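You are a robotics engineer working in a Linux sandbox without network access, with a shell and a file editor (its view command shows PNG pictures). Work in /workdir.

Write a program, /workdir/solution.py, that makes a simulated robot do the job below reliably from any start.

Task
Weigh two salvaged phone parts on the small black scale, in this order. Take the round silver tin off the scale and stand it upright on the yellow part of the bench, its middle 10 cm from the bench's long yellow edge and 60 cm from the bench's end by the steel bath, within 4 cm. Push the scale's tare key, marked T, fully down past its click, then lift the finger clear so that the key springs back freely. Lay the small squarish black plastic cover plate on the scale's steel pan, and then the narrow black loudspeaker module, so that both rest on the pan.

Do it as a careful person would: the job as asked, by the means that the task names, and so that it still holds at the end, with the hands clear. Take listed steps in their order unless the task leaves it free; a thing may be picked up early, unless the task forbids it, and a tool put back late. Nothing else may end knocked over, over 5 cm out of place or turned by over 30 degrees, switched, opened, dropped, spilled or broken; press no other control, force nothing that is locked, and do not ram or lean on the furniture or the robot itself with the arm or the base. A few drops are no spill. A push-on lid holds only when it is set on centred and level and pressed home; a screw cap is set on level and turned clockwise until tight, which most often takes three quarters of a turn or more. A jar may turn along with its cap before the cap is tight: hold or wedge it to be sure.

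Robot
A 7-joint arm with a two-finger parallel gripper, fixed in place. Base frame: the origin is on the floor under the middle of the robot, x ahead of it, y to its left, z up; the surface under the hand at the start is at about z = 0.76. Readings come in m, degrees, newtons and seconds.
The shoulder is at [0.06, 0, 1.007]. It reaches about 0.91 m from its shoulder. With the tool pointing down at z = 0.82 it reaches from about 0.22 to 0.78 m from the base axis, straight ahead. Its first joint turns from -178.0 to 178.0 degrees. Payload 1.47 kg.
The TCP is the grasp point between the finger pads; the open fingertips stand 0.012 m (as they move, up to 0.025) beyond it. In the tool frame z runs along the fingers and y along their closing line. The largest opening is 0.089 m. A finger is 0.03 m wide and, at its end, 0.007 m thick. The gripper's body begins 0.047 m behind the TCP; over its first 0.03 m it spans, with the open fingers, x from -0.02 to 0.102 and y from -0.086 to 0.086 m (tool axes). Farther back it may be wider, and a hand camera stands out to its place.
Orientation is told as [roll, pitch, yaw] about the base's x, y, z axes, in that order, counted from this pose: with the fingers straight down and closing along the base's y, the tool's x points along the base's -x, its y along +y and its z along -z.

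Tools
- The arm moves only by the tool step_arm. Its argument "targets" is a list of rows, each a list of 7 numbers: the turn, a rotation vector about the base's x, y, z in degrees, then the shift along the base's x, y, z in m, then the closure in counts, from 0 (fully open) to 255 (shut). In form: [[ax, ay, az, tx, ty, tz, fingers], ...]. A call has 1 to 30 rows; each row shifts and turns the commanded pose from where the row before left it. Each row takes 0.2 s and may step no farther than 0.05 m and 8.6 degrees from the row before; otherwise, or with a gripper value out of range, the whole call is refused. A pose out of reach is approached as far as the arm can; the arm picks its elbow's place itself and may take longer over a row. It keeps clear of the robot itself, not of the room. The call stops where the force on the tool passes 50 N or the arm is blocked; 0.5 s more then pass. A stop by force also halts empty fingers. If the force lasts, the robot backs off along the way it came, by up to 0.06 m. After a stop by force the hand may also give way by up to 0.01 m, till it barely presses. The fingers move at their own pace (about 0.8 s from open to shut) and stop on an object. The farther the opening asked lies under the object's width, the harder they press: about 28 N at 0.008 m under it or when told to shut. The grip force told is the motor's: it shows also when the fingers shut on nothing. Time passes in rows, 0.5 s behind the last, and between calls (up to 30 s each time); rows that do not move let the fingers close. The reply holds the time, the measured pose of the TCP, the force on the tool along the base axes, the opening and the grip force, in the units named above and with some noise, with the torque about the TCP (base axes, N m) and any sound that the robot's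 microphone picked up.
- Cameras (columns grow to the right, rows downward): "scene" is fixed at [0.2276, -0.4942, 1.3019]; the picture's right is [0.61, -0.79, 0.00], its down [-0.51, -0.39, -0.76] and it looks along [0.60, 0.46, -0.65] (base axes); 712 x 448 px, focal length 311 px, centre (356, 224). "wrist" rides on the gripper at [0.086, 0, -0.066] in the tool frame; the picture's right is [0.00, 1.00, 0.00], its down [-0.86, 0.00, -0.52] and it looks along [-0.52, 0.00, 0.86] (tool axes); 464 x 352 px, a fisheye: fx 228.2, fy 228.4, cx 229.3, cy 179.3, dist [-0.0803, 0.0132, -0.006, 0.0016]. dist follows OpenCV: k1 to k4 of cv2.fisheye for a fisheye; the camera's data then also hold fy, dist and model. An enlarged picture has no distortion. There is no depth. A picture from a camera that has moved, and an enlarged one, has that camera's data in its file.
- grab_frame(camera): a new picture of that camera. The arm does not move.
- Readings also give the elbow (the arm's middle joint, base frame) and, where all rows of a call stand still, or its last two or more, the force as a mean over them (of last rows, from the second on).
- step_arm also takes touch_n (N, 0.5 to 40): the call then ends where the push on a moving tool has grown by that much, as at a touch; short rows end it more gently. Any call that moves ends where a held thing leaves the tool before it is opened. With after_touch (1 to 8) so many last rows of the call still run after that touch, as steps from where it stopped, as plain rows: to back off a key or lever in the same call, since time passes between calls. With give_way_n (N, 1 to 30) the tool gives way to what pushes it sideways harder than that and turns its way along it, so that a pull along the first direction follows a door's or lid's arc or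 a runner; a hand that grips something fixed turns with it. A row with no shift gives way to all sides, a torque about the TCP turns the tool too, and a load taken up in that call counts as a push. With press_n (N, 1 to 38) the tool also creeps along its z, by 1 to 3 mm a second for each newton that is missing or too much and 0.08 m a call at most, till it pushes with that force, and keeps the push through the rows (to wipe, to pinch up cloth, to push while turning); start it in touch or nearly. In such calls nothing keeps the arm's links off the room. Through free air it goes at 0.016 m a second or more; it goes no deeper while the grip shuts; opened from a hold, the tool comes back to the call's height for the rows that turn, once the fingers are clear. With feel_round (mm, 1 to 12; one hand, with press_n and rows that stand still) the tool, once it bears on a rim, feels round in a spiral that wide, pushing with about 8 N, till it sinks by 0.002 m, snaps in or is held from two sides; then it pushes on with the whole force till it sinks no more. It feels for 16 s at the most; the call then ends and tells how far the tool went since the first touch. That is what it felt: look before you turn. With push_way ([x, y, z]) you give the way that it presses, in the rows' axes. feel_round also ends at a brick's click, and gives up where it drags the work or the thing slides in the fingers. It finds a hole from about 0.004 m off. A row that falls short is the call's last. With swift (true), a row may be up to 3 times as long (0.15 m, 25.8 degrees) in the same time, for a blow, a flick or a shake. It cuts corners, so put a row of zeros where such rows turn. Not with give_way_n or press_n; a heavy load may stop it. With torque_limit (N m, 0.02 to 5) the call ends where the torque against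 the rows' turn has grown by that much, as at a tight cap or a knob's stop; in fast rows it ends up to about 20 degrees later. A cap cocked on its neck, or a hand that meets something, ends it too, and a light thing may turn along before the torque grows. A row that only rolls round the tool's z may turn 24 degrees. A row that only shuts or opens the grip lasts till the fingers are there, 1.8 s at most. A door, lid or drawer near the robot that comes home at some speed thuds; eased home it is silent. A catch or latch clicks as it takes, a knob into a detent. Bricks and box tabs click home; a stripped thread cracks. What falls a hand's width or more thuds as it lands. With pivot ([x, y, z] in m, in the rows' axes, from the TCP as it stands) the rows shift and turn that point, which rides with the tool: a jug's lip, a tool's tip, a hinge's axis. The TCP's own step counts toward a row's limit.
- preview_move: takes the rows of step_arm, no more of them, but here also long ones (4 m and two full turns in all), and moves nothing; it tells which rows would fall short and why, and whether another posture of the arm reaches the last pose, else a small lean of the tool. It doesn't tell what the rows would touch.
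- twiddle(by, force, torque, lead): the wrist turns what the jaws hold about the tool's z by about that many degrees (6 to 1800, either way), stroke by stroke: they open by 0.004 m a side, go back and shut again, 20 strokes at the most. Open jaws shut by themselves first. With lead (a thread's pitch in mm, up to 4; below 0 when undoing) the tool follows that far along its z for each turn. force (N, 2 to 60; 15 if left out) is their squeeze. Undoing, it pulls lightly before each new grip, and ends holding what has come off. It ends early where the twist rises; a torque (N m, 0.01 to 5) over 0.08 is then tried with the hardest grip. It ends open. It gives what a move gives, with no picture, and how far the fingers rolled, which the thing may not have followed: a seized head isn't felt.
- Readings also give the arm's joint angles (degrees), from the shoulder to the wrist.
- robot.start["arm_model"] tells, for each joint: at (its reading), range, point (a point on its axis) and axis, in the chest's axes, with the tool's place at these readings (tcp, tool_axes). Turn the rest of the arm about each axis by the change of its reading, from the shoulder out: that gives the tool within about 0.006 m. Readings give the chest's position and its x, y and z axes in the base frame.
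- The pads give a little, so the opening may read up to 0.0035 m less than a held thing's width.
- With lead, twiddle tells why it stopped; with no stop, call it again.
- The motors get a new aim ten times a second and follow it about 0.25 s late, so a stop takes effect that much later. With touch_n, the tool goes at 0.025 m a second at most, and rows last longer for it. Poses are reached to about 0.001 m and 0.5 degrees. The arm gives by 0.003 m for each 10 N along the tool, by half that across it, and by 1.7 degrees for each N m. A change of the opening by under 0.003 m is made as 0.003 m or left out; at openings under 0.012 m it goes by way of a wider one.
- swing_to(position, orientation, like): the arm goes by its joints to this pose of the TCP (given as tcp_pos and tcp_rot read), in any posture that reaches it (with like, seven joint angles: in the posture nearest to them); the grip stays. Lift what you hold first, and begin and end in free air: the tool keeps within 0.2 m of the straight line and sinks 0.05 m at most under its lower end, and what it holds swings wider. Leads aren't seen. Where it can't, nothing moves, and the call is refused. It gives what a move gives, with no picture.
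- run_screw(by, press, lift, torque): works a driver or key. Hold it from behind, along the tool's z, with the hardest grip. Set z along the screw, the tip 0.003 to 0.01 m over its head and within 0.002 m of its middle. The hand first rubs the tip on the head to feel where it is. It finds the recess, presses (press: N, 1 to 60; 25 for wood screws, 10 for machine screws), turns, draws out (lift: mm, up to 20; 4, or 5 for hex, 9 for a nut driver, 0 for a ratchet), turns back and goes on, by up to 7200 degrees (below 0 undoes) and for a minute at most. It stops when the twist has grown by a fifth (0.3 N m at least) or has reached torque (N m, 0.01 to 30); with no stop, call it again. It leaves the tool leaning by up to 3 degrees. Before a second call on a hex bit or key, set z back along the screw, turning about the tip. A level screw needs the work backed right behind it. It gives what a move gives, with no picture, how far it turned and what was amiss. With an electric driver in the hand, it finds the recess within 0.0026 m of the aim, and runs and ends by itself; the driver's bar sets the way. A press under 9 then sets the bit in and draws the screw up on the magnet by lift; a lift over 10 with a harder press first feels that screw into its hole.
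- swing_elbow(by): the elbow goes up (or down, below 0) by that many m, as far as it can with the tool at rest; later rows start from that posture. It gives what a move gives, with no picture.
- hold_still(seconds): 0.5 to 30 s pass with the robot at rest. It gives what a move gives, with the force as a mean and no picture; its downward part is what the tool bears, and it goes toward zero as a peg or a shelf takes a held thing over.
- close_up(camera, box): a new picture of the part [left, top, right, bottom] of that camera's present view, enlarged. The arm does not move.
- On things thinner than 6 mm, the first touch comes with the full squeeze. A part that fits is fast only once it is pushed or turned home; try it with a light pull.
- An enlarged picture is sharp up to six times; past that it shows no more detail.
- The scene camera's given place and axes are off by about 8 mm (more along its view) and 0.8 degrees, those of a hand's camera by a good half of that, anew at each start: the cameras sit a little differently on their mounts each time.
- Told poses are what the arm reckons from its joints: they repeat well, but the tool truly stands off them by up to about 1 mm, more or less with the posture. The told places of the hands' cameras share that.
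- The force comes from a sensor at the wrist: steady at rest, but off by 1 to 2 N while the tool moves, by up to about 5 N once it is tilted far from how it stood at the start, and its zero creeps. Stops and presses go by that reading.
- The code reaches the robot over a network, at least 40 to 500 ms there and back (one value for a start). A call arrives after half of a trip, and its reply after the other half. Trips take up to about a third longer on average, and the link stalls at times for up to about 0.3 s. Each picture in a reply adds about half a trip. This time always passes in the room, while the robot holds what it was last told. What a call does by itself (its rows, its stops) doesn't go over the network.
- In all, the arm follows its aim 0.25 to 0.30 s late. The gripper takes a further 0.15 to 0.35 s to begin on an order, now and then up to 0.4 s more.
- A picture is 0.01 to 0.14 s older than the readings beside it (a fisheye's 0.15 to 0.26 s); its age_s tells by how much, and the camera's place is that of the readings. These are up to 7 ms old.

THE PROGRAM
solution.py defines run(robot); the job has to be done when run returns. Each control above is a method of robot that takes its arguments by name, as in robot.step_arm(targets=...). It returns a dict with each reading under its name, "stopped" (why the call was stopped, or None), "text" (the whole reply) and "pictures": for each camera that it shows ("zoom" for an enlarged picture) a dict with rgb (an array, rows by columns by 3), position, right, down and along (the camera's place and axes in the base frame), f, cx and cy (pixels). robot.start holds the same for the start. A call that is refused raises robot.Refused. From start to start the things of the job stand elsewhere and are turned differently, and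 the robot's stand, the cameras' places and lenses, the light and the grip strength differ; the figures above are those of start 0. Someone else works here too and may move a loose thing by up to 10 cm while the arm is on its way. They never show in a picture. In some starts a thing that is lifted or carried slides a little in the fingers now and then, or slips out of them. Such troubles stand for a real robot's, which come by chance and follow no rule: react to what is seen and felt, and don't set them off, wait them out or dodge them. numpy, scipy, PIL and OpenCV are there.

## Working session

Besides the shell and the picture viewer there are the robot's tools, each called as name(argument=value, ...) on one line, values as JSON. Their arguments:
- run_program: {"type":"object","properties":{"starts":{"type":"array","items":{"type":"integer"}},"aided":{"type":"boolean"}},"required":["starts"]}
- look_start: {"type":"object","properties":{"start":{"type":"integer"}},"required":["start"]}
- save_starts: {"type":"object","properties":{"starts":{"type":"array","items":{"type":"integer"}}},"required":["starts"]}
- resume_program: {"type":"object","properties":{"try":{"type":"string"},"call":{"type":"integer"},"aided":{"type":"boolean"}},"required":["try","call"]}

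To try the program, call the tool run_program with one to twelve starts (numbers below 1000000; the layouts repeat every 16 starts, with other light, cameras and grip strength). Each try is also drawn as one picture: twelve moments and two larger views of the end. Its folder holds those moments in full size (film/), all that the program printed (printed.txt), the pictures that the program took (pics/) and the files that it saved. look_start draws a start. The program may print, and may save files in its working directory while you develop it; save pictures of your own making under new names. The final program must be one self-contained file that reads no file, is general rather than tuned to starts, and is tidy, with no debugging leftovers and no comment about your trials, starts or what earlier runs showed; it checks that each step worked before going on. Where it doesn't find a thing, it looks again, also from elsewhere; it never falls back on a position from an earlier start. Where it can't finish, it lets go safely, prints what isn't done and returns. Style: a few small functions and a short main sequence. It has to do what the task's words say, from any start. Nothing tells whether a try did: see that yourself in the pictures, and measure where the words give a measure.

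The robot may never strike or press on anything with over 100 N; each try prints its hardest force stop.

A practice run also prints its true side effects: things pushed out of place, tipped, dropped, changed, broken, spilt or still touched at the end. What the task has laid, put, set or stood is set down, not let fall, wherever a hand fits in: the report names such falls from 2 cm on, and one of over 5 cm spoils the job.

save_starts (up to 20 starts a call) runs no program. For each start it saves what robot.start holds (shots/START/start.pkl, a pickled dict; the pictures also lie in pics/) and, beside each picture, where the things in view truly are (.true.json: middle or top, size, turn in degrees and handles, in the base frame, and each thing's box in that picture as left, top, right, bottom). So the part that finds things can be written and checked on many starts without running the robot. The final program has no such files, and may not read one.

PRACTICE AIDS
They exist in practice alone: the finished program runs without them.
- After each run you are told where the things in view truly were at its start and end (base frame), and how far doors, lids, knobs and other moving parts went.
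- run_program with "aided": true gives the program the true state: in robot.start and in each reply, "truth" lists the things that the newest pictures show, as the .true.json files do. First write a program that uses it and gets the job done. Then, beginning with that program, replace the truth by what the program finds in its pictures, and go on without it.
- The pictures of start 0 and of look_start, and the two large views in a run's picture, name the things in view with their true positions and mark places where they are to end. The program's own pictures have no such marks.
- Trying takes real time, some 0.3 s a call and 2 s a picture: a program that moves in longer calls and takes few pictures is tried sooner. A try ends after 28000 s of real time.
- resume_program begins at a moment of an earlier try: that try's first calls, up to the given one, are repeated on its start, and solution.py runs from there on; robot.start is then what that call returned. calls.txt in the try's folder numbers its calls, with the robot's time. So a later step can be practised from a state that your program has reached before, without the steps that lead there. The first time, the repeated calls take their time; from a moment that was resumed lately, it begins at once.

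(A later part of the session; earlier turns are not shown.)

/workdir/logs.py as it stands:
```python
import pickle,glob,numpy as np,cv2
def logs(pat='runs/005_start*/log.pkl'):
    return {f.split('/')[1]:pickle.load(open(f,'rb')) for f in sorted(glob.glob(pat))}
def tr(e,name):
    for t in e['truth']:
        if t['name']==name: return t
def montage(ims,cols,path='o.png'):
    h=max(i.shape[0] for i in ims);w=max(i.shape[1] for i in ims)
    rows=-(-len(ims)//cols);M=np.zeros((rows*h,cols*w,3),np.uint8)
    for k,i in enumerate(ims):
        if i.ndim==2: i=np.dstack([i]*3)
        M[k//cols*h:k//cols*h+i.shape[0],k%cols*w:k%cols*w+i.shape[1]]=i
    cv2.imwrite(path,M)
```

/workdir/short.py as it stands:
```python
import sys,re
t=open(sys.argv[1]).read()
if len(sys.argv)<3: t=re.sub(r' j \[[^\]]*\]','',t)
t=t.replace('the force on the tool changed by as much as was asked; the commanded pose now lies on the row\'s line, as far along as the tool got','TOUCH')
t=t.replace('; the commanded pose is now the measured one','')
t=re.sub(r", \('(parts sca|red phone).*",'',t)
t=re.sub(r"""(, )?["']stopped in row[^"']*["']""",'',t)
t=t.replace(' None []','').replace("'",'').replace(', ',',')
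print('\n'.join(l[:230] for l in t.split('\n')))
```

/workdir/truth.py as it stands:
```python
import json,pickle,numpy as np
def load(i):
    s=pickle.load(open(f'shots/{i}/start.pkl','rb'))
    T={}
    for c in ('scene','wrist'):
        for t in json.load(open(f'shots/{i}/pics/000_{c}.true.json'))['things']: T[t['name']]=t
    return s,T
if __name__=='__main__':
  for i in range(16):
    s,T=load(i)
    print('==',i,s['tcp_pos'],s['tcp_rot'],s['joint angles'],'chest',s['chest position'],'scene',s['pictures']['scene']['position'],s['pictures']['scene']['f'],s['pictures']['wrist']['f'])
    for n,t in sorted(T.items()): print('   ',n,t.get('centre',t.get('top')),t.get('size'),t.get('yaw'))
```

View /workdir/o.png

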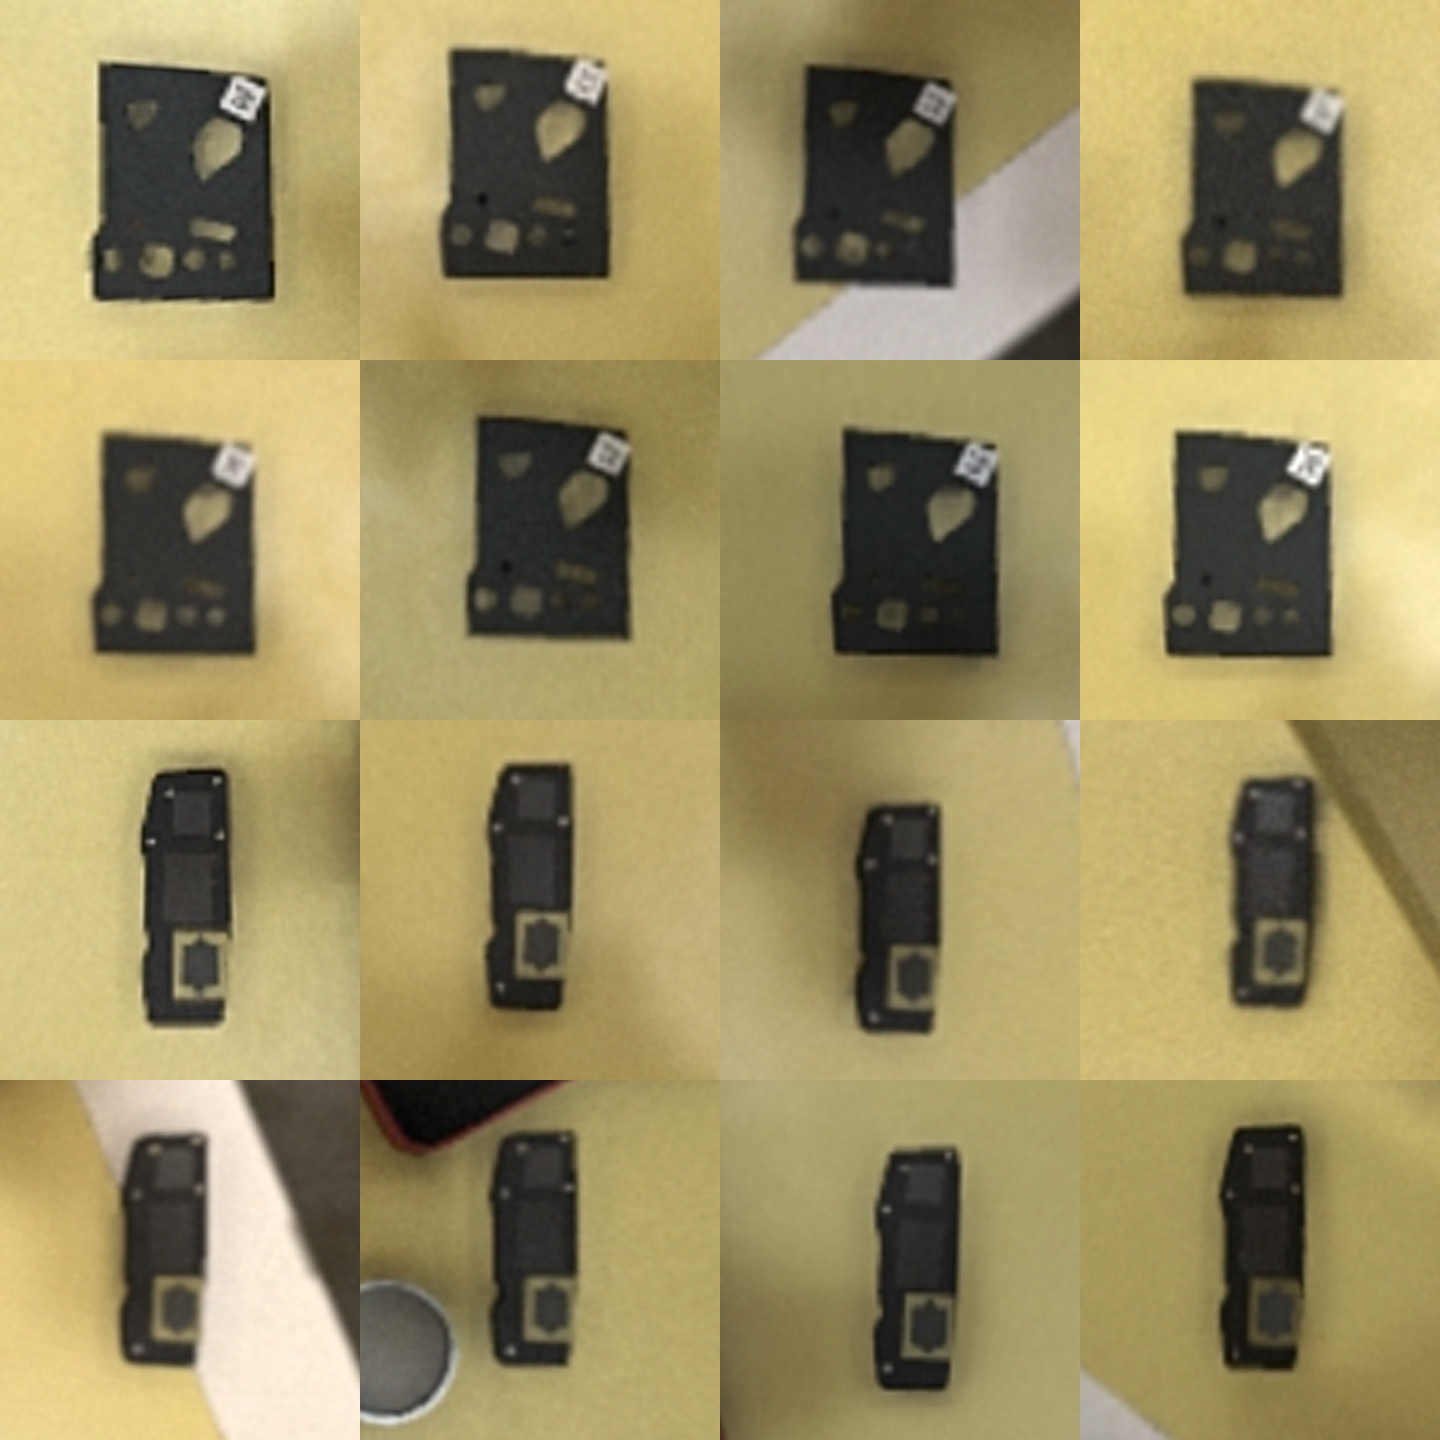

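```bash
cd /workdir && cat > vis.py <<'E'
from collections import namedtuple
import cv2
import numpy as np
from scipy.optimize import least_squares
from scipy.spatial.transform import Rotation

def unit(angle):
    a = np.radians(angle)
    return np.stack([np.cos(a), np.sin(a)], -1)

def to_world(pose, points):
    points = np.asarray(points, float)
    return pose[:2] + points[..., :1] * unit(pose[2]) + points[..., 1:2] * unit(pose[2] + 90)

def to_local(pose, points):
    d = np.asarray(points, float)[..., :2] - pose[:2]
    return np.stack([d @ unit(pose[2]), d @ unit(pose[2] + 90)], -1)

def sides(corners):
    return list(zip(corners, np.roll(corners, -1, 0)))

def box(length, width, x=0.0, y=0.0):
    return np.array([x, y]) + np.array([[1, -1], [1, 1], [-1, 1], [-1, -1]]) * [length / 2, width / 2]

Thing = namedtuple('Thing', 'name size edges symmetry grain')
TIN = Thing('tin', (.034, .034, .014), sides(.016 * unit(np.arange(0, 360, 45))), 5, .001)
COVER = Thing('cover plate', (.057, .043, .003), sides(box(.056, .041)), 180, .0015)
SPEAKER = Thing('loudspeaker module', (.061, .022, .004), sides(box(.061, .021)), 180, .0015)
PHONE = Thing('phone', (.153, .073, .008), sides(box(.153, .073)), 180, .003)
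SCALE = Thing('scale', (.13, .10, .021), sides(box(.0174, .051, -.049, .014)[::-1]) + [((-.033, -.046), (-.033, 0)), ((-.033, 0), (-.033, .046))], 360, .0015)

def probes(thing, count=8):
    a, b = np.array(thing.edges).transpose(1, 0, 2)[:, :, None]
    points = a + (b - a) * np.linspace(.12, .88, count)[:, None]
    normals = (b - a)[..., ::-1] * [1, -1] / np.linalg.norm(b - a, axis=-1, keepdims=True)
    return points, normals + 0 * points

def axes(pic):
    return np.array([pic['right'], pic['down'], pic['along']])

def remount(pic, mount):
    a = axes(pic)
    right, down, along = Rotation.from_rotvec(mount[3:6]).as_matrix() @ a
    return dict(pic, position=pic['position'] + mount[:3] @ a, right=right, down=down, along=along)

def sample(pic, xy, z):
    d = np.concatenate([xy, np.full_like(xy[..., :1], z)], -1) - pic['position']
    x, y, depth = np.moveaxis(d @ axes(pic).T, -1, 0)
    radius = np.hypot(x, y) + 1e-9
    angle = np.arctan2(radius, depth)
    if 'dist' in pic:
        bent = angle * np.polyval([*pic['dist'][::-1], 1], angle ** 2) / radius
        hidden = (angle > 1.05) | ((y * bent > .2) & (abs(x * bent) > .38))
    else:
        bent, hidden = 1 / np.maximum(depth, 1e-6), depth <= 0
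    col = pic['cx'] + pic['f'] * x * bent
    row = pic['cy'] + pic.get('fy', pic['f']) * y * bent
    col[hidden] = -9
    return cv2.remap(pic['rgb'].astype('f'), col.astype('f'), row.astype('f'), cv2.INTER_LINEAR, borderValue=[np.nan] * 3)

def match(pic, thing, z, centre, radius, allowed=None):
    points, normals = probes(thing, 6)
    bands = np.stack([points + normals * 1.6 * thing.grain, points - normals * 1.6 * thing.grain], 2)
    pad = int(np.linalg.norm(bands, axis=-1).max() / thing.grain) + 2
    n = int(radius / thing.grain)
    grid = centre[:2] + thing.grain * np.moveaxis(np.mgrid[-n - pad:n + pad + 1, -n - pad:n + pad + 1], 0, -1)
    grey = cv2.GaussianBlur(np.log(sample(pic, grid, z).mean(-1) + 8), (3, 3), 0)
    places = grid[pad:-pad, pad:-pad]
    ok = allowed(places) if allowed else 1
    def shifted(offset):
        i, j = offset + pad
        return grey[i:i + 2 * n + 1, j:j + 2 * n + 1]
    best = 0.0, np.array([*centre[:2], 0])
    for yaw in range(0, thing.symmetry, 5):
        offsets = np.rint(to_world(np.array([0, 0, yaw]), bands) / thing.grain).astype(int)
        contrasts = [sum(shifted(a) - shifted(b) for a, b in edge) / len(edge) for edge in offsets]
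        score = np.nan_to_num(np.sqrt(np.maximum(np.min(contrasts, 0), 0) * np.maximum(np.mean(contrasts, 0), 0))) * ok
        if score.max() > best[0]:
            best = score.max(), np.array([*places.reshape(-1, 2)[score.argmax()], yaw])
    return best

def edge_points(pic, thing, pose, z, span=2.4):
    points, normals = (p.reshape(-1, 2) for p in probes(thing))
    steps = np.linspace(-span, span, 41) * thing.grain
    lines = to_world(pose, points[:, None] + normals[:, None] * steps[:, None])
    rise = np.gradient(cv2.GaussianBlur(np.nan_to_num(sample(pic, lines, z).mean(-1)), (11, 1), 0, borderType=cv2.BORDER_REPLICATE), axis=1)
    weight = np.maximum(rise - .6 * rise.max(1, keepdims=True), 1e-9)
    return (lines * weight[..., None]).sum(1) / weight.sum(1)[:, None]

def misfit(thing, pose, found):
    points, normals = (p.reshape(-1, 2) for p in probes(thing))
    return ((to_local(pose, found) - points) * normals).sum(1) * 1000

def refine(pic, thing, pose, z):
    for _ in range(2):
        found = edge_points(pic, thing, pose, z)
        pose = least_squares(lambda p: misfit(thing, p, found), pose, x_scale=[.001, .001, 1], loss='soft_l1', f_scale=.5).x
    return pose, np.median(abs(misfit(thing, pose, found)))

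def calibrate(views, z):
    rays = [(np.c_[f, np.full(len(f), z)] - pic['position']) @ axes(pic).T for pic, pose in views for f in [edge_points(pic, SCALE, pose, z)]]
    spread = np.array([.005, .005, .008, .01, .01, .01])
    def errors(p):
        out = [p[3:] / spread]
        for (pic, _), ray in zip(views, rays):
            cam = remount(pic, p[3:])
            d = ray @ axes(cam)
            out.append(misfit(SCALE, p[:3], cam['position'] + d * (z - cam['position'][2]) / d[:, 2:]))
        return np.concatenate(out)
    fit = least_squares(errors, np.r_[views[-1][1], np.zeros(6)], x_scale=[.001, .001, 1, *spread], loss='soft_l1', f_scale=.5)
    return fit.x[:3], fit.x[3:], np.median(abs(fit.fun))
E
cat > t.py <<'E'
from logs import *
from vis import *
import time
np.set_printoptions(precision=1,suppress=True,linewidth=200)
L=logs(); M={}
for k,l in L.items():
    if k[-1] in '46' and len(k)==10: continue
    t=tr(l[4],'parts scale'); ty=tr(l[4],'scale pan')['yaw']-90
    views=[]; print(k)
    for e in l[1:5]:
        t0=time.time()
        s,p=match(e['pic'],SCALE,.781,np.array(t['centre']),.2)
        p2,q=refine(e['pic'],SCALE,p,.781)
        print('  ',e['tag'],round(s,2),(p2[:2]-t['centre'][:2])*1000,round(p2[2]-ty,1),round(q,2),round(time.time()-t0,2))
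        views.append((e['pic'],p2))
    p,m,q=calibrate(views,.781); M[k]=m
    print('  CAL',(p[:2]-t['centre'][:2])*1000,round(p[2]-ty,1),m[:3]*1000,np.degrees(m[3:]),round(q,2))
pickle.dump(M,open('mounts.pkl','wb'))
E
python t.py
```

```text
005_start0
   survey 0.61 [-4.3  5.6] 1.1 0.45 0.14
   calib 0.52 [-1.   4.2] 1.0 0.63 0.13
   calib 0.62 [-2.5  3.9] 1.1 0.73 0.13
   scale 0.53 [-1.7  4.6] 1.8 0.81 0.13
  CAL [-0.5  1.7] 0.7 [-1.2 -2.9  7.3] [ 0.7 -0.  -0.1] 0.29
005_start1
   survey 0.6 [0.2 4.3] 0.0 0.18 0.13
   calib 0.58 [4.1 1.2] -0.1 0.2 0.13
   calib 0.62 [-1.1  3.7] -0.2 0.25 0.13
   scale 0.65 [0.4 4.5] 0.3 0.31 0.13
  CAL [-0.2  0.2] -0.1 [-1.7 -2.7 -3.3] [ 0.1  0.3 -0. ] 0.23
005_start11
   survey 0.64 [ 4.7 -7. ] -0.6 0.48 0.13
   calib 0.56 [-4.3 -3.8] -0.6 0.37 0.12
   calib 0.65 [ 3.4 -4.8] -0.7 0.3 0.12
   scale 0.56 [ 2.3 -4.9] 0.1 0.63 0.13
  CAL [-1.2  1.7] -0.0 [  6.8   2.  -11.6] [-0.6  0.2  0.3] 0.27
005_start14
   survey 0.55 [ 3.4 -3.9] -0.6 0.38 0.13
   calib 0.56 [-0.7 -0. ] -0.7 0.25 0.13
   calib 0.61 [ 2.9 -3.7] -0.2 0.26 0.13
   scale 0.58 [ 0.7 -2.4] -0.3 0.44 0.13
  CAL [0.9 0.4] -0.1 [ 0.1  4.1 -6.4] [ 0.  -0.3 -0. ] 0.26
005_start3
   survey 0.55 [-0.4 -0.8] -0.6 0.33 0.13
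   calib 0.57 [0.  0.8] -0.5 0.38 0.14
   calib 0.6 [-2.8 -2.4] -0.4 0.26 0.14
   scale 0.61 [-3.  -0.6] -0.6 0.46 0.14
  CAL [-1.6 -1.6] -0.2 [-3.1  3.7 -5.9] [-0.5 -0.2  0. ] 0.17
005_start5
   survey 0.55 [-2.5  0.5] -0.0 0.35 0.17
   calib 0.58 [1.1 2.8] 0.1 0.34 0.14
   calib 0.61 [-1.4 -0.1] -0.4 0.25 0.14
   scale 0.61 [-2.3  2. ] 0.2 0.32 0.14
  CAL [-0.7  0.1] 0.3 [-2.  -1.8 -6.2] [1.  0.2 0.2] 0.27
005_start8
   survey 0.61 [ 2.2 -3.5] -0.9 0.29 0.14
   calib 0.62 [-2.2 -3. ] -0.6 0.29 0.14
   calib 0.63 [ 3.1 -2.8] -0.7 0.34 0.14
   scale 0.68 [ 1.6 -3.7] -0.4 0.31 0.14
  CAL [-0.9 -0.3] -0.5 [ 5.4  2.3 -4.3] [-0.1  0.5  0.1] 0.25
005_start9
   survey 0.6 [-2.6  2.7] 1.0 0.35 0.14
   calib 0.58 [2.1 2.9] 0.0 0.2 0.14
   calib 0.66 [-2.7  0.4] 0.1 0.27 0.14
   scale 0.67 [-1.5  2.3] 0.9 0.32 0.14
  CAL [0.5 0.3] 0.1 [-0.4  1.7 -2.5] [ 0.4  0.6 -0.3] 0.22
```

```bash
cd /workdir && cat > t2.py <<'E'
from logs import *
from vis import *
import time,sys
np.set_printoptions(precision=1,suppress=True,linewidth=200)
L=logs(); M=pickle.load(open('mounts.pkl','rb'))
N={'main board cover':(COVER,13.5),'loudspeaker module':(SPEAKER,86),'solder paste tin':(TIN,0),'red phone':(PHONE,90),'parts scale':(SCALE,90)}
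for name,(th,off) in N.items():
  R=[]
  for k,m in M.items():
    for e in L[k]:
        if e['tag'].split()[0] in('held','over','low') or e['tag']=='key low': continue
        pic=remount(e['pic'],m); t=tr(e,name)
        sc=tr(L[k][4],'parts scale'); sp=np.array([*sc['centre'][:2],sc['yaw']+90])
        if t is None or t['tilt']>3: continue
        z=t['foot_top_z'][1] if th is not SCALE else .781
        c=np.array(t['centre'][:2])
        vis=np.isfinite(sample(pic,to_world(np.array([*c,t['yaw']+off]),box(*th.size[:2])*1.15)[None],z)).all()
        dist=np.linalg.norm(c-pic['position'][:2])/(pic['position'][2]-z)
        strip=lambda xy:(abs(to_local(sp,xy)[...,0]-.06)<.16)&(to_local(sp,xy)[...,1]<.12)
        f,fp=match(pic,th,z,np.array(e['state']['tcp_pos'][:2]),.2,lambda xy:strip(xy)&(np.linalg.norm(xy-c,axis=-1)>.012))
        if not vis or dist>1.0: 
            R.append((k,e['tag'],np.nan,f,np.nan,np.nan,np.nan,np.nan,to_local(sp,fp)*1000)); continue
        s,p=match(pic,th,z,c,.012)
        p,q=refine(pic,th,p,z)
        d=to_local(np.array([*c,t['yaw']+off]),p)*1000
        R.append((k,e['tag'],s,f,q,d[0],d[1],(p[2]-t['yaw']-off+90)%180-90,to_local(sp,fp)*1000))
  A=np.array([r[2:8] for r in R]); print(name,len(A),np.isfinite(A[:,0]).sum())
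  np.set_printoptions(precision=2)
  print(np.nanpercentile(A,[0,5,50,95,100],axis=0))
  for i in np.argsort(A[:,0])[:4]: print(' low',R[i][:2],A[i])
  for i in np.argsort(-A[:,1])[:6]: print(' false',R[i][:2],A[i][:2],R[i][8])
E
time python t2.py
```

```text
main board cover 122 43
[[ 0.57  0.21  0.28 -1.05 -5.12 -3.18]
 [ 0.72  0.24  0.32 -0.92 -1.55 -2.92]
 [ 0.85  0.32  0.49  1.12 -0.35 -2.18]
 [ 0.95  0.4   0.67  2.85  0.74 -0.9 ]
 [ 1.    0.42  0.85  3.22  1.98 -0.54]]
 low ('005_start14', 'placed') [ 0.57  0.42  0.62  0.66 -0.48 -1.73]
 low ('005_start14', 'end') [ 0.59  0.42  0.5   1.07 -0.64 -2.36]
 low ('005_start0', 'placed') [ 0.72  0.31  0.39  1.63  1.12 -1.16]
 low ('005_start3', 'survey') [ 0.72  0.24  0.5   1.85 -1.82 -1.85]
 false ('005_start14', 'end') [0.59 0.42] [  3.04 -13.51]
 false ('005_start14', 'placed') [0.57 0.42] [  1.27 -13.58]
 false ('005_start0', 'key') [ nan 0.41] [-45.2  27.6]
 false ('005_start5', 'lost') [ nan 0.41] [ 22.98 -29.34]
 false ('005_start5', 'lost') [1.   0.41] [ 12.37 -21.28]
 false ('005_start5', 'lost') [0.95 0.41] [ 24.96 -29.63]
loudspeaker module 122 53
[[ 0.5   0.25  0.19 -4.77 -3.47 -2.73]
 [ 0.63  0.3   0.24 -1.92 -1.51 -2.34]
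 [ 0.82  0.38  0.4   0.27 -0.05 -1.46]
 [ 0.99  0.49  0.57  1.61  2.88 -0.05]
 [ 1.16  0.55  0.64  2.34  3.47  0.1 ]]
 low ('005_start5', 'pick loudspeaker module') [ 0.5   0.37  0.31  0.02  1.68 -1.68]
 low ('005_start5', 'pick loudspeaker module') [ 0.55  0.41  0.41 -0.34 -0.51 -1.94]
 low ('005_start14', 'empty') [ 0.63  0.26  0.64  0.03 -0.05 -1.93]
 low ('005_start14', 'survey') [ 0.63  0.35  0.54  0.95  0.38 -1.1 ]
 false ('005_start8', 'survey') [0.89 0.55] [  82.73 -527.64]
 false ('005_start5', 'placed') [0.75 0.51] [ -31.82 -449.3 ]
 false ('005_start0', 'placed') [0.81 0.51] [ 40.8 -20.4]
 false ('005_start14', 'placed') [ nan 0.51] [40.09 -8.27]
 false ('005_start9', 'placed') [nan 0.5] [39.5 -5.4]
 false ('005_start0', 'end') [0.9 0.5] [ 40.7 -20.9]
solder paste tin 118 56
[[  0.02   0.09   0.26  -1.22  -1.99 -89.96]
 [  0.07   0.11   0.33  -0.64  -1.4  -89.02]
 [  0.33   0.15   0.66   0.18  -0.3   44.67]
 [  0.43   0.22   0.87   1.61   1.46  87.78]
 [  0.49   0.25   0.93   3.66   2.16  89.97]]
 low ('005_start5', 'survey') [ 0.02  0.17  0.46  1.57  0.33 48.17]
 low ('005_start3', 'survey') [ 0.06  0.18  0.31  0.53  1.17 43.95]
 low ('005_start1', 'survey') [ 0.07  0.19  0.38  0.78 -0.71 46.56]
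 low ('005_start0', 'survey') [  0.08   0.18   0.54   2.03  -0.54 -74.08]
 false ('005_start8', 'calib') [0.35 0.25] [-48.93  -8.77]
 false ('005_start14', 'survey') [0.08 0.23] [ 133.15 -122.54]
 false ('005_start0', 'calib') [0.34 0.23] [-49.   -8.7]
 false ('005_start0', 'pick solder paste tin') [0.4  0.23] [-52.   33.4]
 false ('005_start3', 'pick solder paste tin') [0.39 0.23] [-53.67 -14.78]
 false ('005_start1', 'pick solder paste tin') [0.4  0.23] [-52.89 -13.86]
red phone 122 22
[[  0.22   0.08   0.35  -0.94 -11.84  -1.45]
 [  0.26   0.12   0.43  -0.88 -10.9   -1.43]
 [  1.07   0.25   0.68   1.33   1.24  -0.2 ]
 [  1.19   0.36   1.98   4.7    3.82  24.41]
 [  1.21   0.47   2.76   7.46   5.04  28.93]]
 low ('005_start5', 'pick loudspeaker module') [  0.22   0.43   2.76   7.46 -11.07  28.93]
 low ('005_start5', 'pick loudspeaker module') [ 0.26  0.34  1.95 -0.88 -7.67  9.25]
 low ('005_start5', 'pick loudspeaker module') [  0.3    0.3    1.99   4.72 -11.84  25.21]
 low ('005_start14', 'lost') [ 0.9   0.34  0.48  1.51  1.03 -0.24]
 false ('005_start8', 'survey') [1.16 0.47] [  91.29 -158.32]
 false ('005_start5', 'pick loudspeaker module') [0.22 0.43] [  46.46 -110.95]
 false ('005_start5', 'survey') [1.17 0.41] [ 106.21 -161.5 ]
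 false ('005_start1', 'survey') [1.18 0.4 ] [ 104.65 -162.78]
 false ('005_start3', 'survey') [1.07 0.38] [ 101.61 -163.98]
 false ('005_start14', 'pick main board cover') [0.93 0.38] [ 103.73 -162.85]
parts scale 118 83
[[ 0.53  0.1   0.08 -2.78 -1.13 -0.85]
 [ 0.55  0.14  0.13 -2.3  -0.46 -0.35]
 [ 0.63  0.36  0.21 -0.33  0.48  0.16]
 [ 0.69  0.47  0.33  0.97  2.08  0.95]
 [ 0.72  0.5   0.39  1.77  2.91  1.1 ]]
 low ('005_start0', 'calib') [ 0.53  0.46  0.15 -0.64  1.3   0.35]
 low ('005_start14', 'survey') [ 0.54  0.35  0.19  0.94 -0.5  -0.25]
 low ('005_start3', 'placed') [ 0.55  0.34  0.26 -1.98  0.33  0.52]
 low ('005_start3', 'survey') [ 0.55  0.4   0.18 -2.21 -0.07 -0.24]
 false ('005_start9', 'pick solder paste tin') [0.67 0.5 ] [-97.4  29.5]
 false ('005_start0', 'survey') [0.63 0.5 ] [-98.7  29.4]
 false ('005_start0', 'placed') [0.68 0.49] [-99.1  27.8]
 false ('005_start9', 'lost') [0.67 0.49] [-97.3  27.9]
 false ('005_start11', 'survey') [0.64 0.48] [-99.2  29.5]
 false ('005_start0', 'calib') [0.66 0.47] [-99.3  28.1]
real	0m40.585s
user	0m39.222s
sys	0m1.687s
```

```bash
cd /workdir && python - <<'E'
s=open('vis.py').read()
a=s.index('def sides'); b=s.index('def axes')
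s=s[:a]+'''def box(length, width, x=0.0, y=0.0):
    return np.array([x, y]) + np.array([[1, -1], [1, 1], [-1, 1], [-1, -1], [1, -1]]) * [length / 2, width / 2]

def edges(*lines, piece=.021):
    points, normals = [], []
    for line in map(np.array, lines):
        for a, b in zip(line, line[1:]):
            length = np.linalg.norm(b - a)
            steps = np.linspace(.1, .9, 4 * int(np.ceil(length / piece)))
            points += list(a + (b - a) * steps[:, None])
            normals += [(b - a)[::-1] * [1, -1] / length] * len(steps)
    return np.array(points), np.array(normals)

Thing = namedtuple('Thing', 'name size points normals symmetry grain')
TIN = Thing('tin', (.034, .034, .014), *edges(.0157 * unit(np.arange(0, 361, 45))), 5, .001)
COVER = Thing('cover plate', (.057, .043, .003), *edges(box(.056, .041)), 180, .0015)
SPEAKER = Thing('loudspeaker module', (.061, .022, .004), *edges(box(.061, .0205)), 180, .0015)
PHONE = Thing('phone', (.153, .073, .008), *edges(box(.153, .073), piece=.06), 180, .003)
SCALE = Thing('scale', (.13, .10, .021), *edges(box(.0174, .051, -.049, .014)[::-1], [(.05,-.046),(-.033, -.046), (-.033, .046),(.05,.046)], piece=.05), 360, .0015)

'''+s[b:]
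s=s.replace("""    points, normals = probes(thing, 6)
    bands = np.stack([points + normals * 1.6 * thing.grain, points - normals * 1.6 * thing.grain], 2)
""","""    across = thing.normals * 1.6 * thing.grain
    bands = np.stack([thing.points + across, thing.points - across], 1).reshape(-1, 4, 2, 2)
""")
s=s.replace("np.nan_to_num(np.sqrt(np.maximum(np.min(contrasts, 0), 0) * np.maximum(np.mean(contrasts, 0), 0))) * ok","np.nan_to_num(np.exp(np.log(np.maximum(contrasts, .02)).mean(0))) * ok")
s=s.replace("points, normals = (p.reshape(-1, 2) for p in probes(thing))","points, normals = thing.points, thing.normals")
open('vis.py','w').write(s)
E
python t.py | grep CAL; sed -i 's/np.linalg.norm(xy-c,axis=-1)>.012/np.linalg.norm(xy-c,axis=-1)>max(th.size)*.55/' t2.py; time python t2.py
```

```text
  CAL [-0.6  1.1] 0.7 [-2.4 -3.5  8.7] [ 0.8 -0.3  0. ] 0.31
  CAL [ 0.4 -0.1] 0.0 [-2.8 -3.  -0.9] [ 0.  -0.   0.1] 0.23
  CAL [-0.9  1.3] 0.3 [ 4.9  1.1 -9.3] [-0.4 -0.3  0.6] 0.31
  CAL [1.2 0.2] 0.3 [-1.7  3.2 -5.4] [ 0.2 -0.9  0.3] 0.24
  CAL [-1.4 -1.7] 0.5 [-5.2  2.5 -4.3] [-0.2 -0.7  0.4] 0.2
  CAL [-0.2 -0.2] 0.3 [-2.9 -2.  -4.5] [ 0.9 -0.   0.2] 0.31
  CAL [-0.4 -0.6] -0.6 [ 4.4  2.  -2.5] [-0.1  0.2  0.2] 0.24
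  CAL [ 0.8 -0.5] 0.0 [-1.8  1.3  0.1] [ 0.4  0.2 -0.2] 0.21
main board cover 122 42
[[ 0.68  0.07  0.24 -1.42 -3.87 -3.06]
 [ 0.73  0.13  0.34 -1.21 -1.23 -2.83]
 [ 0.88  0.35  0.52  1.03 -0.41 -2.01]
 [ 1.    0.48  0.67  2.99  0.36 -0.33]
 [ 1.04  0.53  0.78  3.59  0.59 -0.14]]
 low ('005_start14', 'placed') [ 0.68  0.31  0.61  0.45 -0.26 -1.38]
 low ('005_start14', 'survey') [ 0.69  0.28  0.6   1.46 -0.19 -2.04]
 low ('005_start3', 'survey') [ 0.73  0.29  0.61  1.15 -0.49 -0.9 ]
 low ('005_start14', 'end') [ 0.74  0.35  0.56  1.21 -0.48 -1.96]
 false ('005_start8', 'key') [ nan 0.53] [-44.12  26.02]
 false ('005_start0', 'key') [nan 0.5] [-43.7  29.1]
 false ('005_start3', 'key') [nan 0.5] [-45.96  26.3 ]
 false ('005_start9', 'key') [nan 0.5] [-43.6  27.3]
 false ('005_start8', 'pick solder paste tin') [ nan 0.49] [-46.39 -26.45]
 false ('005_start1', 'key') [ nan 0.48] [-45.47  27.22]
loudspeaker module 122 53
[[ 0.46  0.27  0.25 -5.21 -3.23 -2.72]
 [ 0.63  0.31  0.3  -1.95 -1.36 -2.37]
 [ 0.84  0.39  0.47  0.    0.48 -1.34]
 [ 1.04  0.48  0.71  2.    3.16 -0.34]
 [ 1.22  0.61  0.92  4.29  4.53 -0.05]]
 low ('005_start14', 'placed') [ 0.46  0.41  0.47  0.63 -1.04 -2.44]
 low ('005_start14', 'end') [ 0.59  0.32  0.51  0.81 -0.48 -1.64]
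 low ('005_start14', 'key') [ 0.62  0.31  0.63 -1.43  1.08 -1.18]
 low ('005_start14', 'calib') [ 0.64  0.34  0.7  -0.98  0.65 -1.37]
 false ('005_start9', 'survey') [ nan 0.61] [ 118.6 -419.3]
 false ('005_start8', 'survey') [0.91 0.61] [  83.79 -524.46]
 false ('005_start5', 'placed') [0.71 0.53] [ -33.94 -445.05]
 false ('005_start8', 'placed') [nan 0.5] [ 149.2  -172.82]
 false ('005_start11', 'survey') [0.77 0.49] [ 159.1 -476.3]
 false ('005_start11', 'placed') [ nan 0.48] [ 150.7 -168.5]
solder paste tin 118 56
[[  0.07   0.19   0.24  -1.62  -2.07 -89.27]
 [  0.13   0.21   0.34  -0.84  -1.14 -87.88]
 [  0.42   0.26   0.61  -0.07   0.05  45.75]
 [  0.57   0.32   0.98   1.59   1.9   89.07]
 [  0.64   0.38   1.06   2.61   2.59  89.84]]
 low ('005_start5', 'survey') [ 0.07  0.28  0.52  1.32  0.48 46.54]
 low ('005_start1', 'survey') [ 0.11  0.31  0.46  0.41 -0.57 47.27]
 low ('005_start0', 'survey') [  0.13   0.32   0.72   2.05  -0.54 -87.63]
 low ('005_start9', 'survey') [  0.13   0.32   0.31   0.39  -1.17 -89.27]
 false ('005_start14', 'survey') [0.13 0.38] [ 135.27 -121.83]
 false ('005_start0', 'placed') [0.43 0.36] [ -52.8 -105. ]
 false ('005_start8', 'calib') [0.46 0.34] [-48.93  -8.77]
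 false ('005_start9', 'end') [ nan 0.33] [50.4 -7.4]
 false ('005_start1', 'calib') [0.43 0.33] [-48.37  38.18]
 false ('005_start9', 'survey') [0.13 0.32] [ 136.9 -121.1]
red phone 122 22
[[  0.12   0.07   0.24  -1.34 -12.12  -1.31]
 [  0.16   0.09   0.53  -0.17  -6.82  -1.08]
 [  1.14   0.16   0.89   1.56   0.45   0.17]
 [  1.29   0.22   2.85   4.61   3.54  22.87]
 [  1.29   0.32   2.94   8.48   4.88  31.1 ]]
 low ('005_start5', 'pick loudspeaker module') [ 0.12  0.2   2.88  8.48 -4.33 31.1 ]
 low ('005_start5', 'pick loudspeaker module') [  0.16   0.15   2.94   4.2  -12.12  23.53]
 low ('005_start5', 'pick loudspeaker module') [ 0.25  0.14  2.31  0.65 -6.95 10.35]
 low ('005_start14', 'lost') [0.98 0.13 0.88 2.19 0.69 0.09]
 false ('005_start14', 'pick loudspeaker module') [ nan 0.32] [ -3.11 -13.86]
 false ('005_start1', 'placed') [ nan 0.24] [ 1.48 13.79]
 false ('005_start0', 'end') [ nan 0.24] [ -8.8 -20.9]
 false ('005_start9', 'placed') [ nan 0.23] [-0.5 13. ]
 false ('005_start0', 'placed') [ nan 0.23] [-10.6 -20.2]
 false ('005_start9', 'placed') [ nan 0.22] [-10.  -20.4]
parts scale 118 83
[[ 0.44  0.09  0.09 -2.39 -1.66 -0.84]
 [ 0.46  0.1   0.13 -2.18 -1.13 -0.52]
 [ 0.59  0.14  0.21 -0.33 -0.19  0.31]
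 [ 0.67  0.21  0.38  0.98  1.33  0.79]
 [ 0.7   0.27  0.44  1.57  2.03  0.93]]
 low ('005_start9', 'lost') [ 0.44  0.16  0.41  0.36 -1.45  0.11]
 low ('005_start9', 'pick solder paste tin') [ 0.44  0.14  0.44  0.51 -1.26 -0.11]
 low ('005_start3', 'survey') [ 0.44  0.19  0.22 -2.08 -0.32  0.29]
 low ('005_start5', 'survey') [ 0.45  0.2   0.23 -0.49  0.12  0.27]
 false ('005_start3', 'calib') [0.6  0.27] [-99.98  27.58]
 false ('005_start1', 'calib') [0.63 0.25] [-97.16  28.99]
 false ('005_start9', 'calib') [0.63 0.25] [-97.7  28.6]
 false ('005_start11', 'survey') [0.53 0.23] [-99.2  28. ]
 false ('005_start0', 'survey') [0.59 0.22] [-98.7  29.4]
 false ('005_start14', 'calib') [0.64 0.21] [-97.3   28.71]
real	1m1.617s
user	0m52.973s
sys	0m9.279s
```

```bash
cd /workdir && cat > t3.py <<'E'
from logs import *
from vis import *
from truth import load
ims=[]
g=np.moveaxis(np.mgrid[1.1:-.3:-.008,1.2:-.7:-.008],0,-1)
for i in range(16):
    s,T=load(i)
    print(i,s['tcp_pos'],s['tcp_rot'],T['scale pan']['top'],T['scale pan']['yaw']-90,s['pictures']['scene']['position'],s['pictures']['scene']['along'])
    for c in('scene','wrist'):
        im=sample(s['pictures'][c],g,.76)
        ims.append(np.nan_to_num(im)[...,::-1].astype('u1'))
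montage(ims,6)
E
python t3.py
```

```text
0 [0.4394, 0.3035, 1.0267] [0.0, 0.0, 0.0] [0.484, 0.48, 0.782] 0.0 [ 0.2276 -0.4942  1.3019] [ 0.6041  0.4643 -0.6477]
1 [0.4665, 0.2593, 0.9793] [0.0, 0.0, 0.0] [0.074, 0.682, 0.782] 45.0 [ 0.2175 -0.4913  1.3046] [-0.23    0.8279 -0.5115]
2 [0.0778, 0.4194, 0.9876] [0.0, 0.0, 0.1] [0.074, 0.682, 0.782] 45.0 [0.2186 0.5004 1.2996] [-0.1326  0.0427 -0.9902]
3 [-0.0084, 0.3675, 0.9949] [0.0, 0.0, 0.0] [0.074, 0.682, 0.782] 45.0 [ 0.3956 -0.4928  1.3038] [-0.4255  0.6875 -0.5885]
4 [0.4058, 0.0465, 1.078] [-0.1, 0.0, -0.1] [0.484, 0.48, 0.782] 0.0 [ 0.2187 -0.6422  1.3032] [-0.1281  0.7458 -0.6538]
5 [0.1146, 0.4665, 1.0652] [0.0, 0.0, -0.1] [0.109, 0.717, 0.782] 45.0 [ 0.4037 -0.4907  1.307 ] [ 0.3594  0.8884 -0.2856]
6 [0.4497, 0.1102, 1.0158] [0.0, 0.0, 0.0] [0.484, 0.48, 0.782] 0.0 [0.4056 0.6466 1.461 ] [ 0.4996 -0.3087 -0.8094]
7 [0.1759, 0.3919, 1.0042] [-0.1, 0.0, -0.1] [0.074, 0.682, 0.782] 45.0 [0.3975 0.4962 1.3006] [-0.2361 -0.3615 -0.902 ]
8 [-0.1539, 0.3448, 0.9837] [0.0, 0.0, 0.0] [0.038, 0.717, 0.782] 45.0 [0.2166 0.6475 1.4603] [-0.3183 -0.2346 -0.9185]
9 [0.3767, 0.2744, 1.0656] [0.0, 0.0, 0.0] [0.484, 0.48, 0.782] 0.0 [0.0562 0.6441 1.304 ] [ 0.5921 -0.5699 -0.5697]
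10 [0.2757, 0.3101, 0.989] [0.1, -0.1, 0.0] [0.109, 0.717, 0.782] 45.0 [0.3952 0.6468 1.3012] [-0.4548 -0.3117 -0.8342]
11 [0.4069, 0.2204, 1.0407] [0.0, 0.0, 0.0] [0.484, 0.48, 0.782] 0.0 [0.0576 0.4983 1.303 ] [ 0.727  -0.1542 -0.6691]
12 [-0.072, 0.4228, 1.0007] [0.0, 0.0, 0.0] [0.038, 0.717, 0.782] 45.0 [0.3953 0.5015 1.3008] [-0.4535  0.141  -0.88  ]
13 [0.2424, 0.3337, 1.0518] [0.0, 0.0, 0.0] [0.484, 0.48, 0.782] 0.0 [0.3976 0.6439 1.3019] [-0.2237 -0.5824 -0.7816]
14 [0.0111, 0.5253, 1.0446] [0.0, 0.0, 0.0] [0.038, 0.717, 0.782] 45.0 [0.2175 0.6501 1.2998] [-0.2392  0.0182 -0.9708]
15 [0.1722, 0.487, 0.9987] [0.0, 0.0, 0.0] [0.484, 0.48, 0.782] 0.0 [0.3976 0.6448 1.3012] [-0.2246 -0.495  -0.8394]
```

View /workdir/o.png

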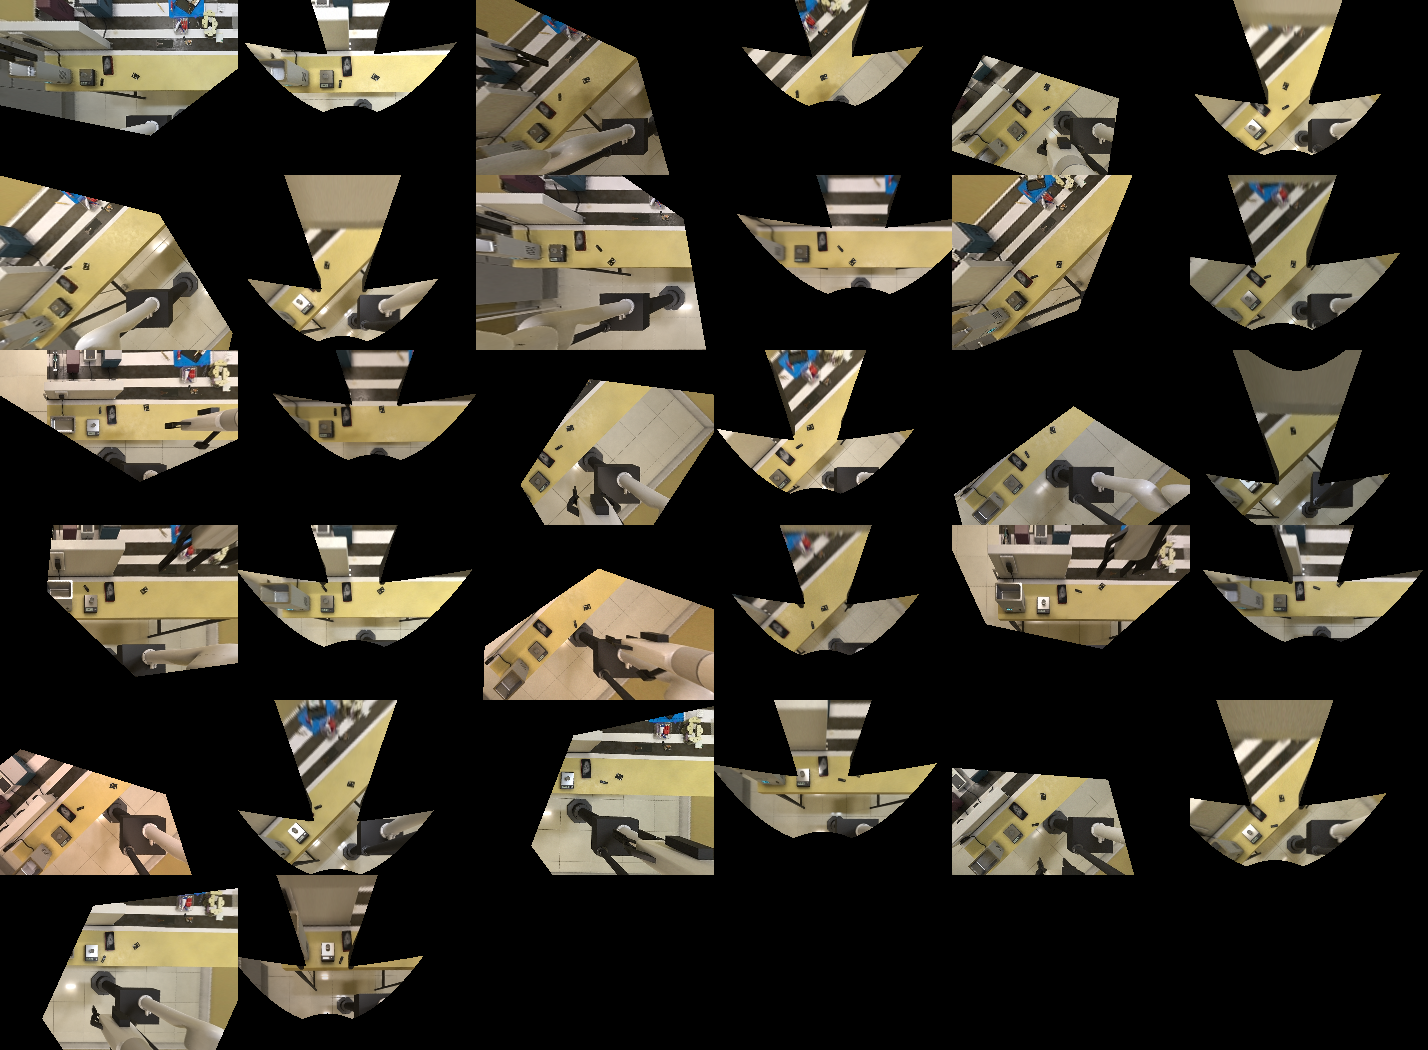

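```bash
cd /workdir && python short.py runs/005_start11/printed.txt | cut -c1-200 | sed -n 12,90p; grep -n -i "click" runs/006_start6/printed.txt | cut -c1-400 | head
```

```text
LOOK calib [(solder pa,[0.484,0.48,0.789],90.0,0),(main boar,[0.638,0.007,0.761],128.0,0),(loudspeak,[0.599,0.195,0.762],-13.0,0)
GO [0.47 0.48 0.88] 0.0 0 0.0887
   12.9 [0.47,0.4797,0.8796] [-0.1,0.3,0.0] F [-0.3,-0.1,0.3] o 0.0887 0.0
LOOK scale [(solder pa,[0.484,0.48,0.789],90.0,0),(main boar,[0.638,0.007,0.761],128.0,0),(loudspeak,[0.599,0.195,0.762],-13.0,0)
GO [0.484 0.48  0.87 ] 0.0 0 0.0887
   13.9 [0.4833,0.4813,0.8715] [-0.1,-0.2,0.2] F [-0.1,0.4,0.4] o 0.0887 0.1
LOOK pick solder paste tin [(solder pa,[0.484,0.48,0.789],90.0,0),(main boar,[0.638,0.007,0.761],128.0,0),(loudspeak,[0.599,0.195,0.762],-13.0,0)
GO [0.484  0.48   0.8172] 0.0 0 0.046
   15.8 [0.4843,0.4789,0.8161] [0.2,-0.2,-0.4] F [-0.3,0.5,0.1] o 0.0461 0.0
LOOK low solder paste tin [(solder pa,[0.484,0.48,0.789],90.0,0),(main boar,[0.638,0.007,0.761],128.0,0),(loudspeak,[0.599,0.195,0.762],-13.0,0)
DZ -0.02 {touch_n: 2}
   19.4 [0.4845,0.4791,0.8054] [0.2,-0.2,-0.4] F [0.0,0.6,0.8] o 0.0461 0.4 stopped in row 14: TOUCH []
DZ 0.001 {}
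   20.2 [0.4843,0.4793,0.8066] [0.2,-0.2,-0.4] F [-0.1,0.6,0.1] o 0.0461 0.0
JAWS 0.014000000000000002
   21.7 [0.4845,0.4792,0.8071] [0.2,-0.3,-0.4] F [0.3,0.4,1.1] o 0.034 28.0
DZ 0.008 {}
   22.6 [0.4838,0.4787,0.8142] [0.2,-0.2,-0.4] F [0.0,0.5,-0.4] o 0.034 28.2
LOOK held solder paste tin [(solder pa,[0.483,0.479,0.796],90.0,0),(main boar,[0.638,0.007,0.761],128.0,0),(loudspeak,[0.599,0.195,0.762],-13.0,0)
GO [0.47   0.25   0.8144] 0.0 0 None
   25.9 [0.4694,0.2497,0.815] [0.0,0.2,0.1] F [-0.3,0.3,-0.4] o 0.034 27.6
LOOK over [(solder pa,[0.469,0.249,0.797],90.0,1),(main boar,[0.638,0.007,0.761],128.0,0),(loudspeak,[0.599,0.195,0.762],-13.0,0)
GO [0.47   0.25   0.7904] 0.0 0 None
   26.9 [0.4705,0.25,0.7903] [0.0,0.2,0.1] F [-0.1,-0.1,-0.3] o 0.034 28.0
DZ -0.012 {touch_n: 2}
   29.0 [0.4708,0.2499,0.7853] [0.0,0.2,0.1] F [-0.2,0.1,0.6] o 0.034 28.0 stopped in row 7: TOUCH []
JAWS 0.042
   30.3 [0.4708,0.2499,0.7853] [0.0,0.2,0.1] F [-0.2,0.0,0.2] o 0.042 0.1
DZ 0.02 {}
   31.2 [0.4698,0.2501,0.8055] [0.0,0.2,0.1] F [0.3,0.2,0.1] o 0.042 0.1
GO [0.47 0.25 0.87] 0.0 0 0.0887
   33.0 [0.4707,0.25,0.87] [0.1,-0.2,0.1] F [-0.2,0.3,0.1] o 0.0884 0.0
LOOK placed [(solder pa,[0.47,0.25,0.767],90.0,0),(main boar,[0.638,0.007,0.761],128.0,0),(loudspeak,[0.599,0.195,0.762],-13.0,0)
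GO [0.45 0.46 0.88] 0.0 0 0.0887
   35.5 [0.4496,0.46,0.8803] [-0.1,-0.1,0.0] F [0.1,0.5,-0.2] o 0.0884 0.1
LOOK key [(solder pa,[0.47,0.25,0.767],90.0,0),(main boar,[0.638,0.007,0.761],128.0,0),(loudspeak,[0.599,0.195,0.762],-13.0,0)
JAWS 0
   37.5 [0.4494,0.4597,0.8799] [0.0,-0.1,0.0] F [-0.2,0.4,0.1] o 0.0 22.6
GO [0.421  0.448  0.8143] 0.0 0 None
   39.0 [0.4213,0.4487,0.8144] [-0.1,0.1,0.0] F [-0.3,0.3,-0.2] o 0.0 22.7
LOOK key low [(solder pa,[0.47,0.25,0.767],90.0,0),(main boar,[0.638,0.007,0.761],128.0,0),(loudspeak,[0.599,0.195,0.762],-13.0,0)
   43.7 [0.4211,0.4482,0.8176] [-0.2,0.0,0.0] F [-0.4,0.4,0.0] o 0.0 22.4 None [a touch in row 15; it went on from row 23,heard: click]
{stopped: None,t: 43.7,tcp_pos: [0.4211,0.4482,0.8176],tcp_rot: [-0.2,0.0,0.0],contact_force: [-0.4,0.4,0.0],ft_torque: [-0.07,-0.05,-0.01],opening: 0.0,grip_force: 22.4,joint angles: [61.1,30.7,-11.4
DZ 0.03 {}
   44.8 [0.4211,0.4476,0.8473] [-0.1,0.0,0.0] F [-0.4,0.3,-0.2] o 0.0 22.6
GO [0.47 0.48 0.88] 0.0 0 0.0887
   46.1 [0.4702,0.48,0.88] [-0.2,0.1,0.0] F [-0.1,0.5,0.1] o 0.0852 0.0
LOOK empty [(solder pa,[0.47,0.25,0.767],90.0,0),(main boar,[0.638,0.007,0.761],128.0,0),(loudspeak,[0.599,0.195,0.762],-13.0,0)
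GO [0.638 0.007 0.87 ] -38.5 0 0.0887
   50.4 [0.6387,0.0084,0.8707] [0.2,0.1,-38.5] F [0.0,0.9,0.2] o 0.0887 0.1
LOOK pick main board cover [(solder pa,[0.47,0.25,0.767],90.0,0),(main boar,[0.638,0.007,0.761],128.0,0),(loudspeak,[0.599,0.195,0.762],-13.0,0)
GO [0.638  0.007  0.7938] -38.5 0 0.05499999999999999
   51.9 [0.6374,0.0057,0.7929] [0.1,0.1,-38.6] F [-0.6,0.3,0.1] o 0.0547 0.0
LOOK low main board cover [(solder pa,[0.47,0.25,0.767],90.0,0),(main boar,[0.638,0.007,0.761],128.0,0),(loudspeak,[0.599,0.195,0.762],-13.0,0)
DZ -0.02 {touch_n: 2}
   55.5 [0.6382,0.0065,0.7823] [0.1,0.1,-38.5] F [-0.3,0.5,0.7] o 0.0547 0.4 stopped in row 14: TOUCH []
DZ 0.0013 {}
   56.4 [0.6383,0.0065,0.783] [0.1,0.1,-38.5] F [-0.1,0.3,-0.1] o 0.0547 0.0
JAWS 0.022999999999999996
   57.6 [0.6387,0.0068,0.7844] [-0.3,-0.1,-38.5] F [0.3,1.1,2.3] o 0.0423 27.8
DZ 0.03 {}
   58.7 [0.6379,0.0063,0.8131] [-0.4,-0.1,-38.5] F [-0.2,0.4,-0.2] o 0.0423 28.2
LOOK held main board cover [(solder pa,[0.47,0.25,0.767],90.0,0),(main boar,[0.638,0.007,0.79],128.0,0),(loudspeak,[0.599,0.195,0.762],-13.0,0)
GO [0.496  0.466  0.8136] 0.0 0 None
   64.6 [0.4949,0.4663,0.8133] [0.3,-0.1,0.1] F [-0.1,0.8,0.5] o 0.0423 27.8
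LOOK over [(solder pa,[0.47,0.25,0.767],90.0,0),(main boar,[0.495,0.467,0.79],167.0,1),(loudspeak,[0.599,0.195,0.762],-13.0,0)
GO [0.496  0.466  0.8116] 0.0 0 None
   65.7 [0.4964,0.466,0.8113] [0.4,-0.1,0.0] F [-0.1,0.4,0.5] o 0.0423 27.9
DZ -0.012 {touch_n: 2}
   68.0 [0.4964,0.4662,0.8069] [0.3,-0.1,0.1] F [0.2,0.2,1.5] o 0.0423 27.5 stopped in row 8: TOUCH []
JAWS 0.051
   70.3 [0.4963,0.4671,0.8102] [0.3,0.0,0.0] F [-0.5,0.5,0.0] o 0.0508 0.1
DZ 0.02 {}
   71.2 [0.4967,0.4662,0.8267] [0.3,0.0,0.0] F [-0.1,0.1,0.2] o 0.0508 0.1
GO [0.496 0.466 0.87 ] 0.0 0 0.0887
   72.3 [0.4954,0.4657,0.8691] [-0.2,0.1,0.0] F [-0.2,0.4,-0.1] o 0.0887 0.1
LOOK placed [(solder pa,[0.47,0.25,0.767],90.0,0),(main boar,[0.496,0.456,0.783],162.0,0),(loudspeak,[0.599,0.195,0.762],-13.0,0)
GO [0.599 0.195 0.87 ] -17.0 0 0.0887
   75.1 [0.5996,0.1954,0.8711] [0.0,0.0,-16.9] F [-0.3,0.4,-0.2] o 0.0887 0.0
22:   14.2 [0.4214, 0.4479, 0.8057] [0.1, 0.0, 0.2] F [0.2, -0.3, 1.3] o 0.0 21.8 j [34.1, 32.8, 19.4, 101.7, -14.0, 47.8, -120.1] None ['heard: click']
30:   20.5 [0.4212, 0.4485, 0.8054] [-0.1, 0.1, 0.2] F [-0.5, -1.6, 3.7] o 0.0 21.8 j [34.0, 33.1, 19.7, 101.4, -14.3, 48.1, -119.8] None ['heard: click']
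```

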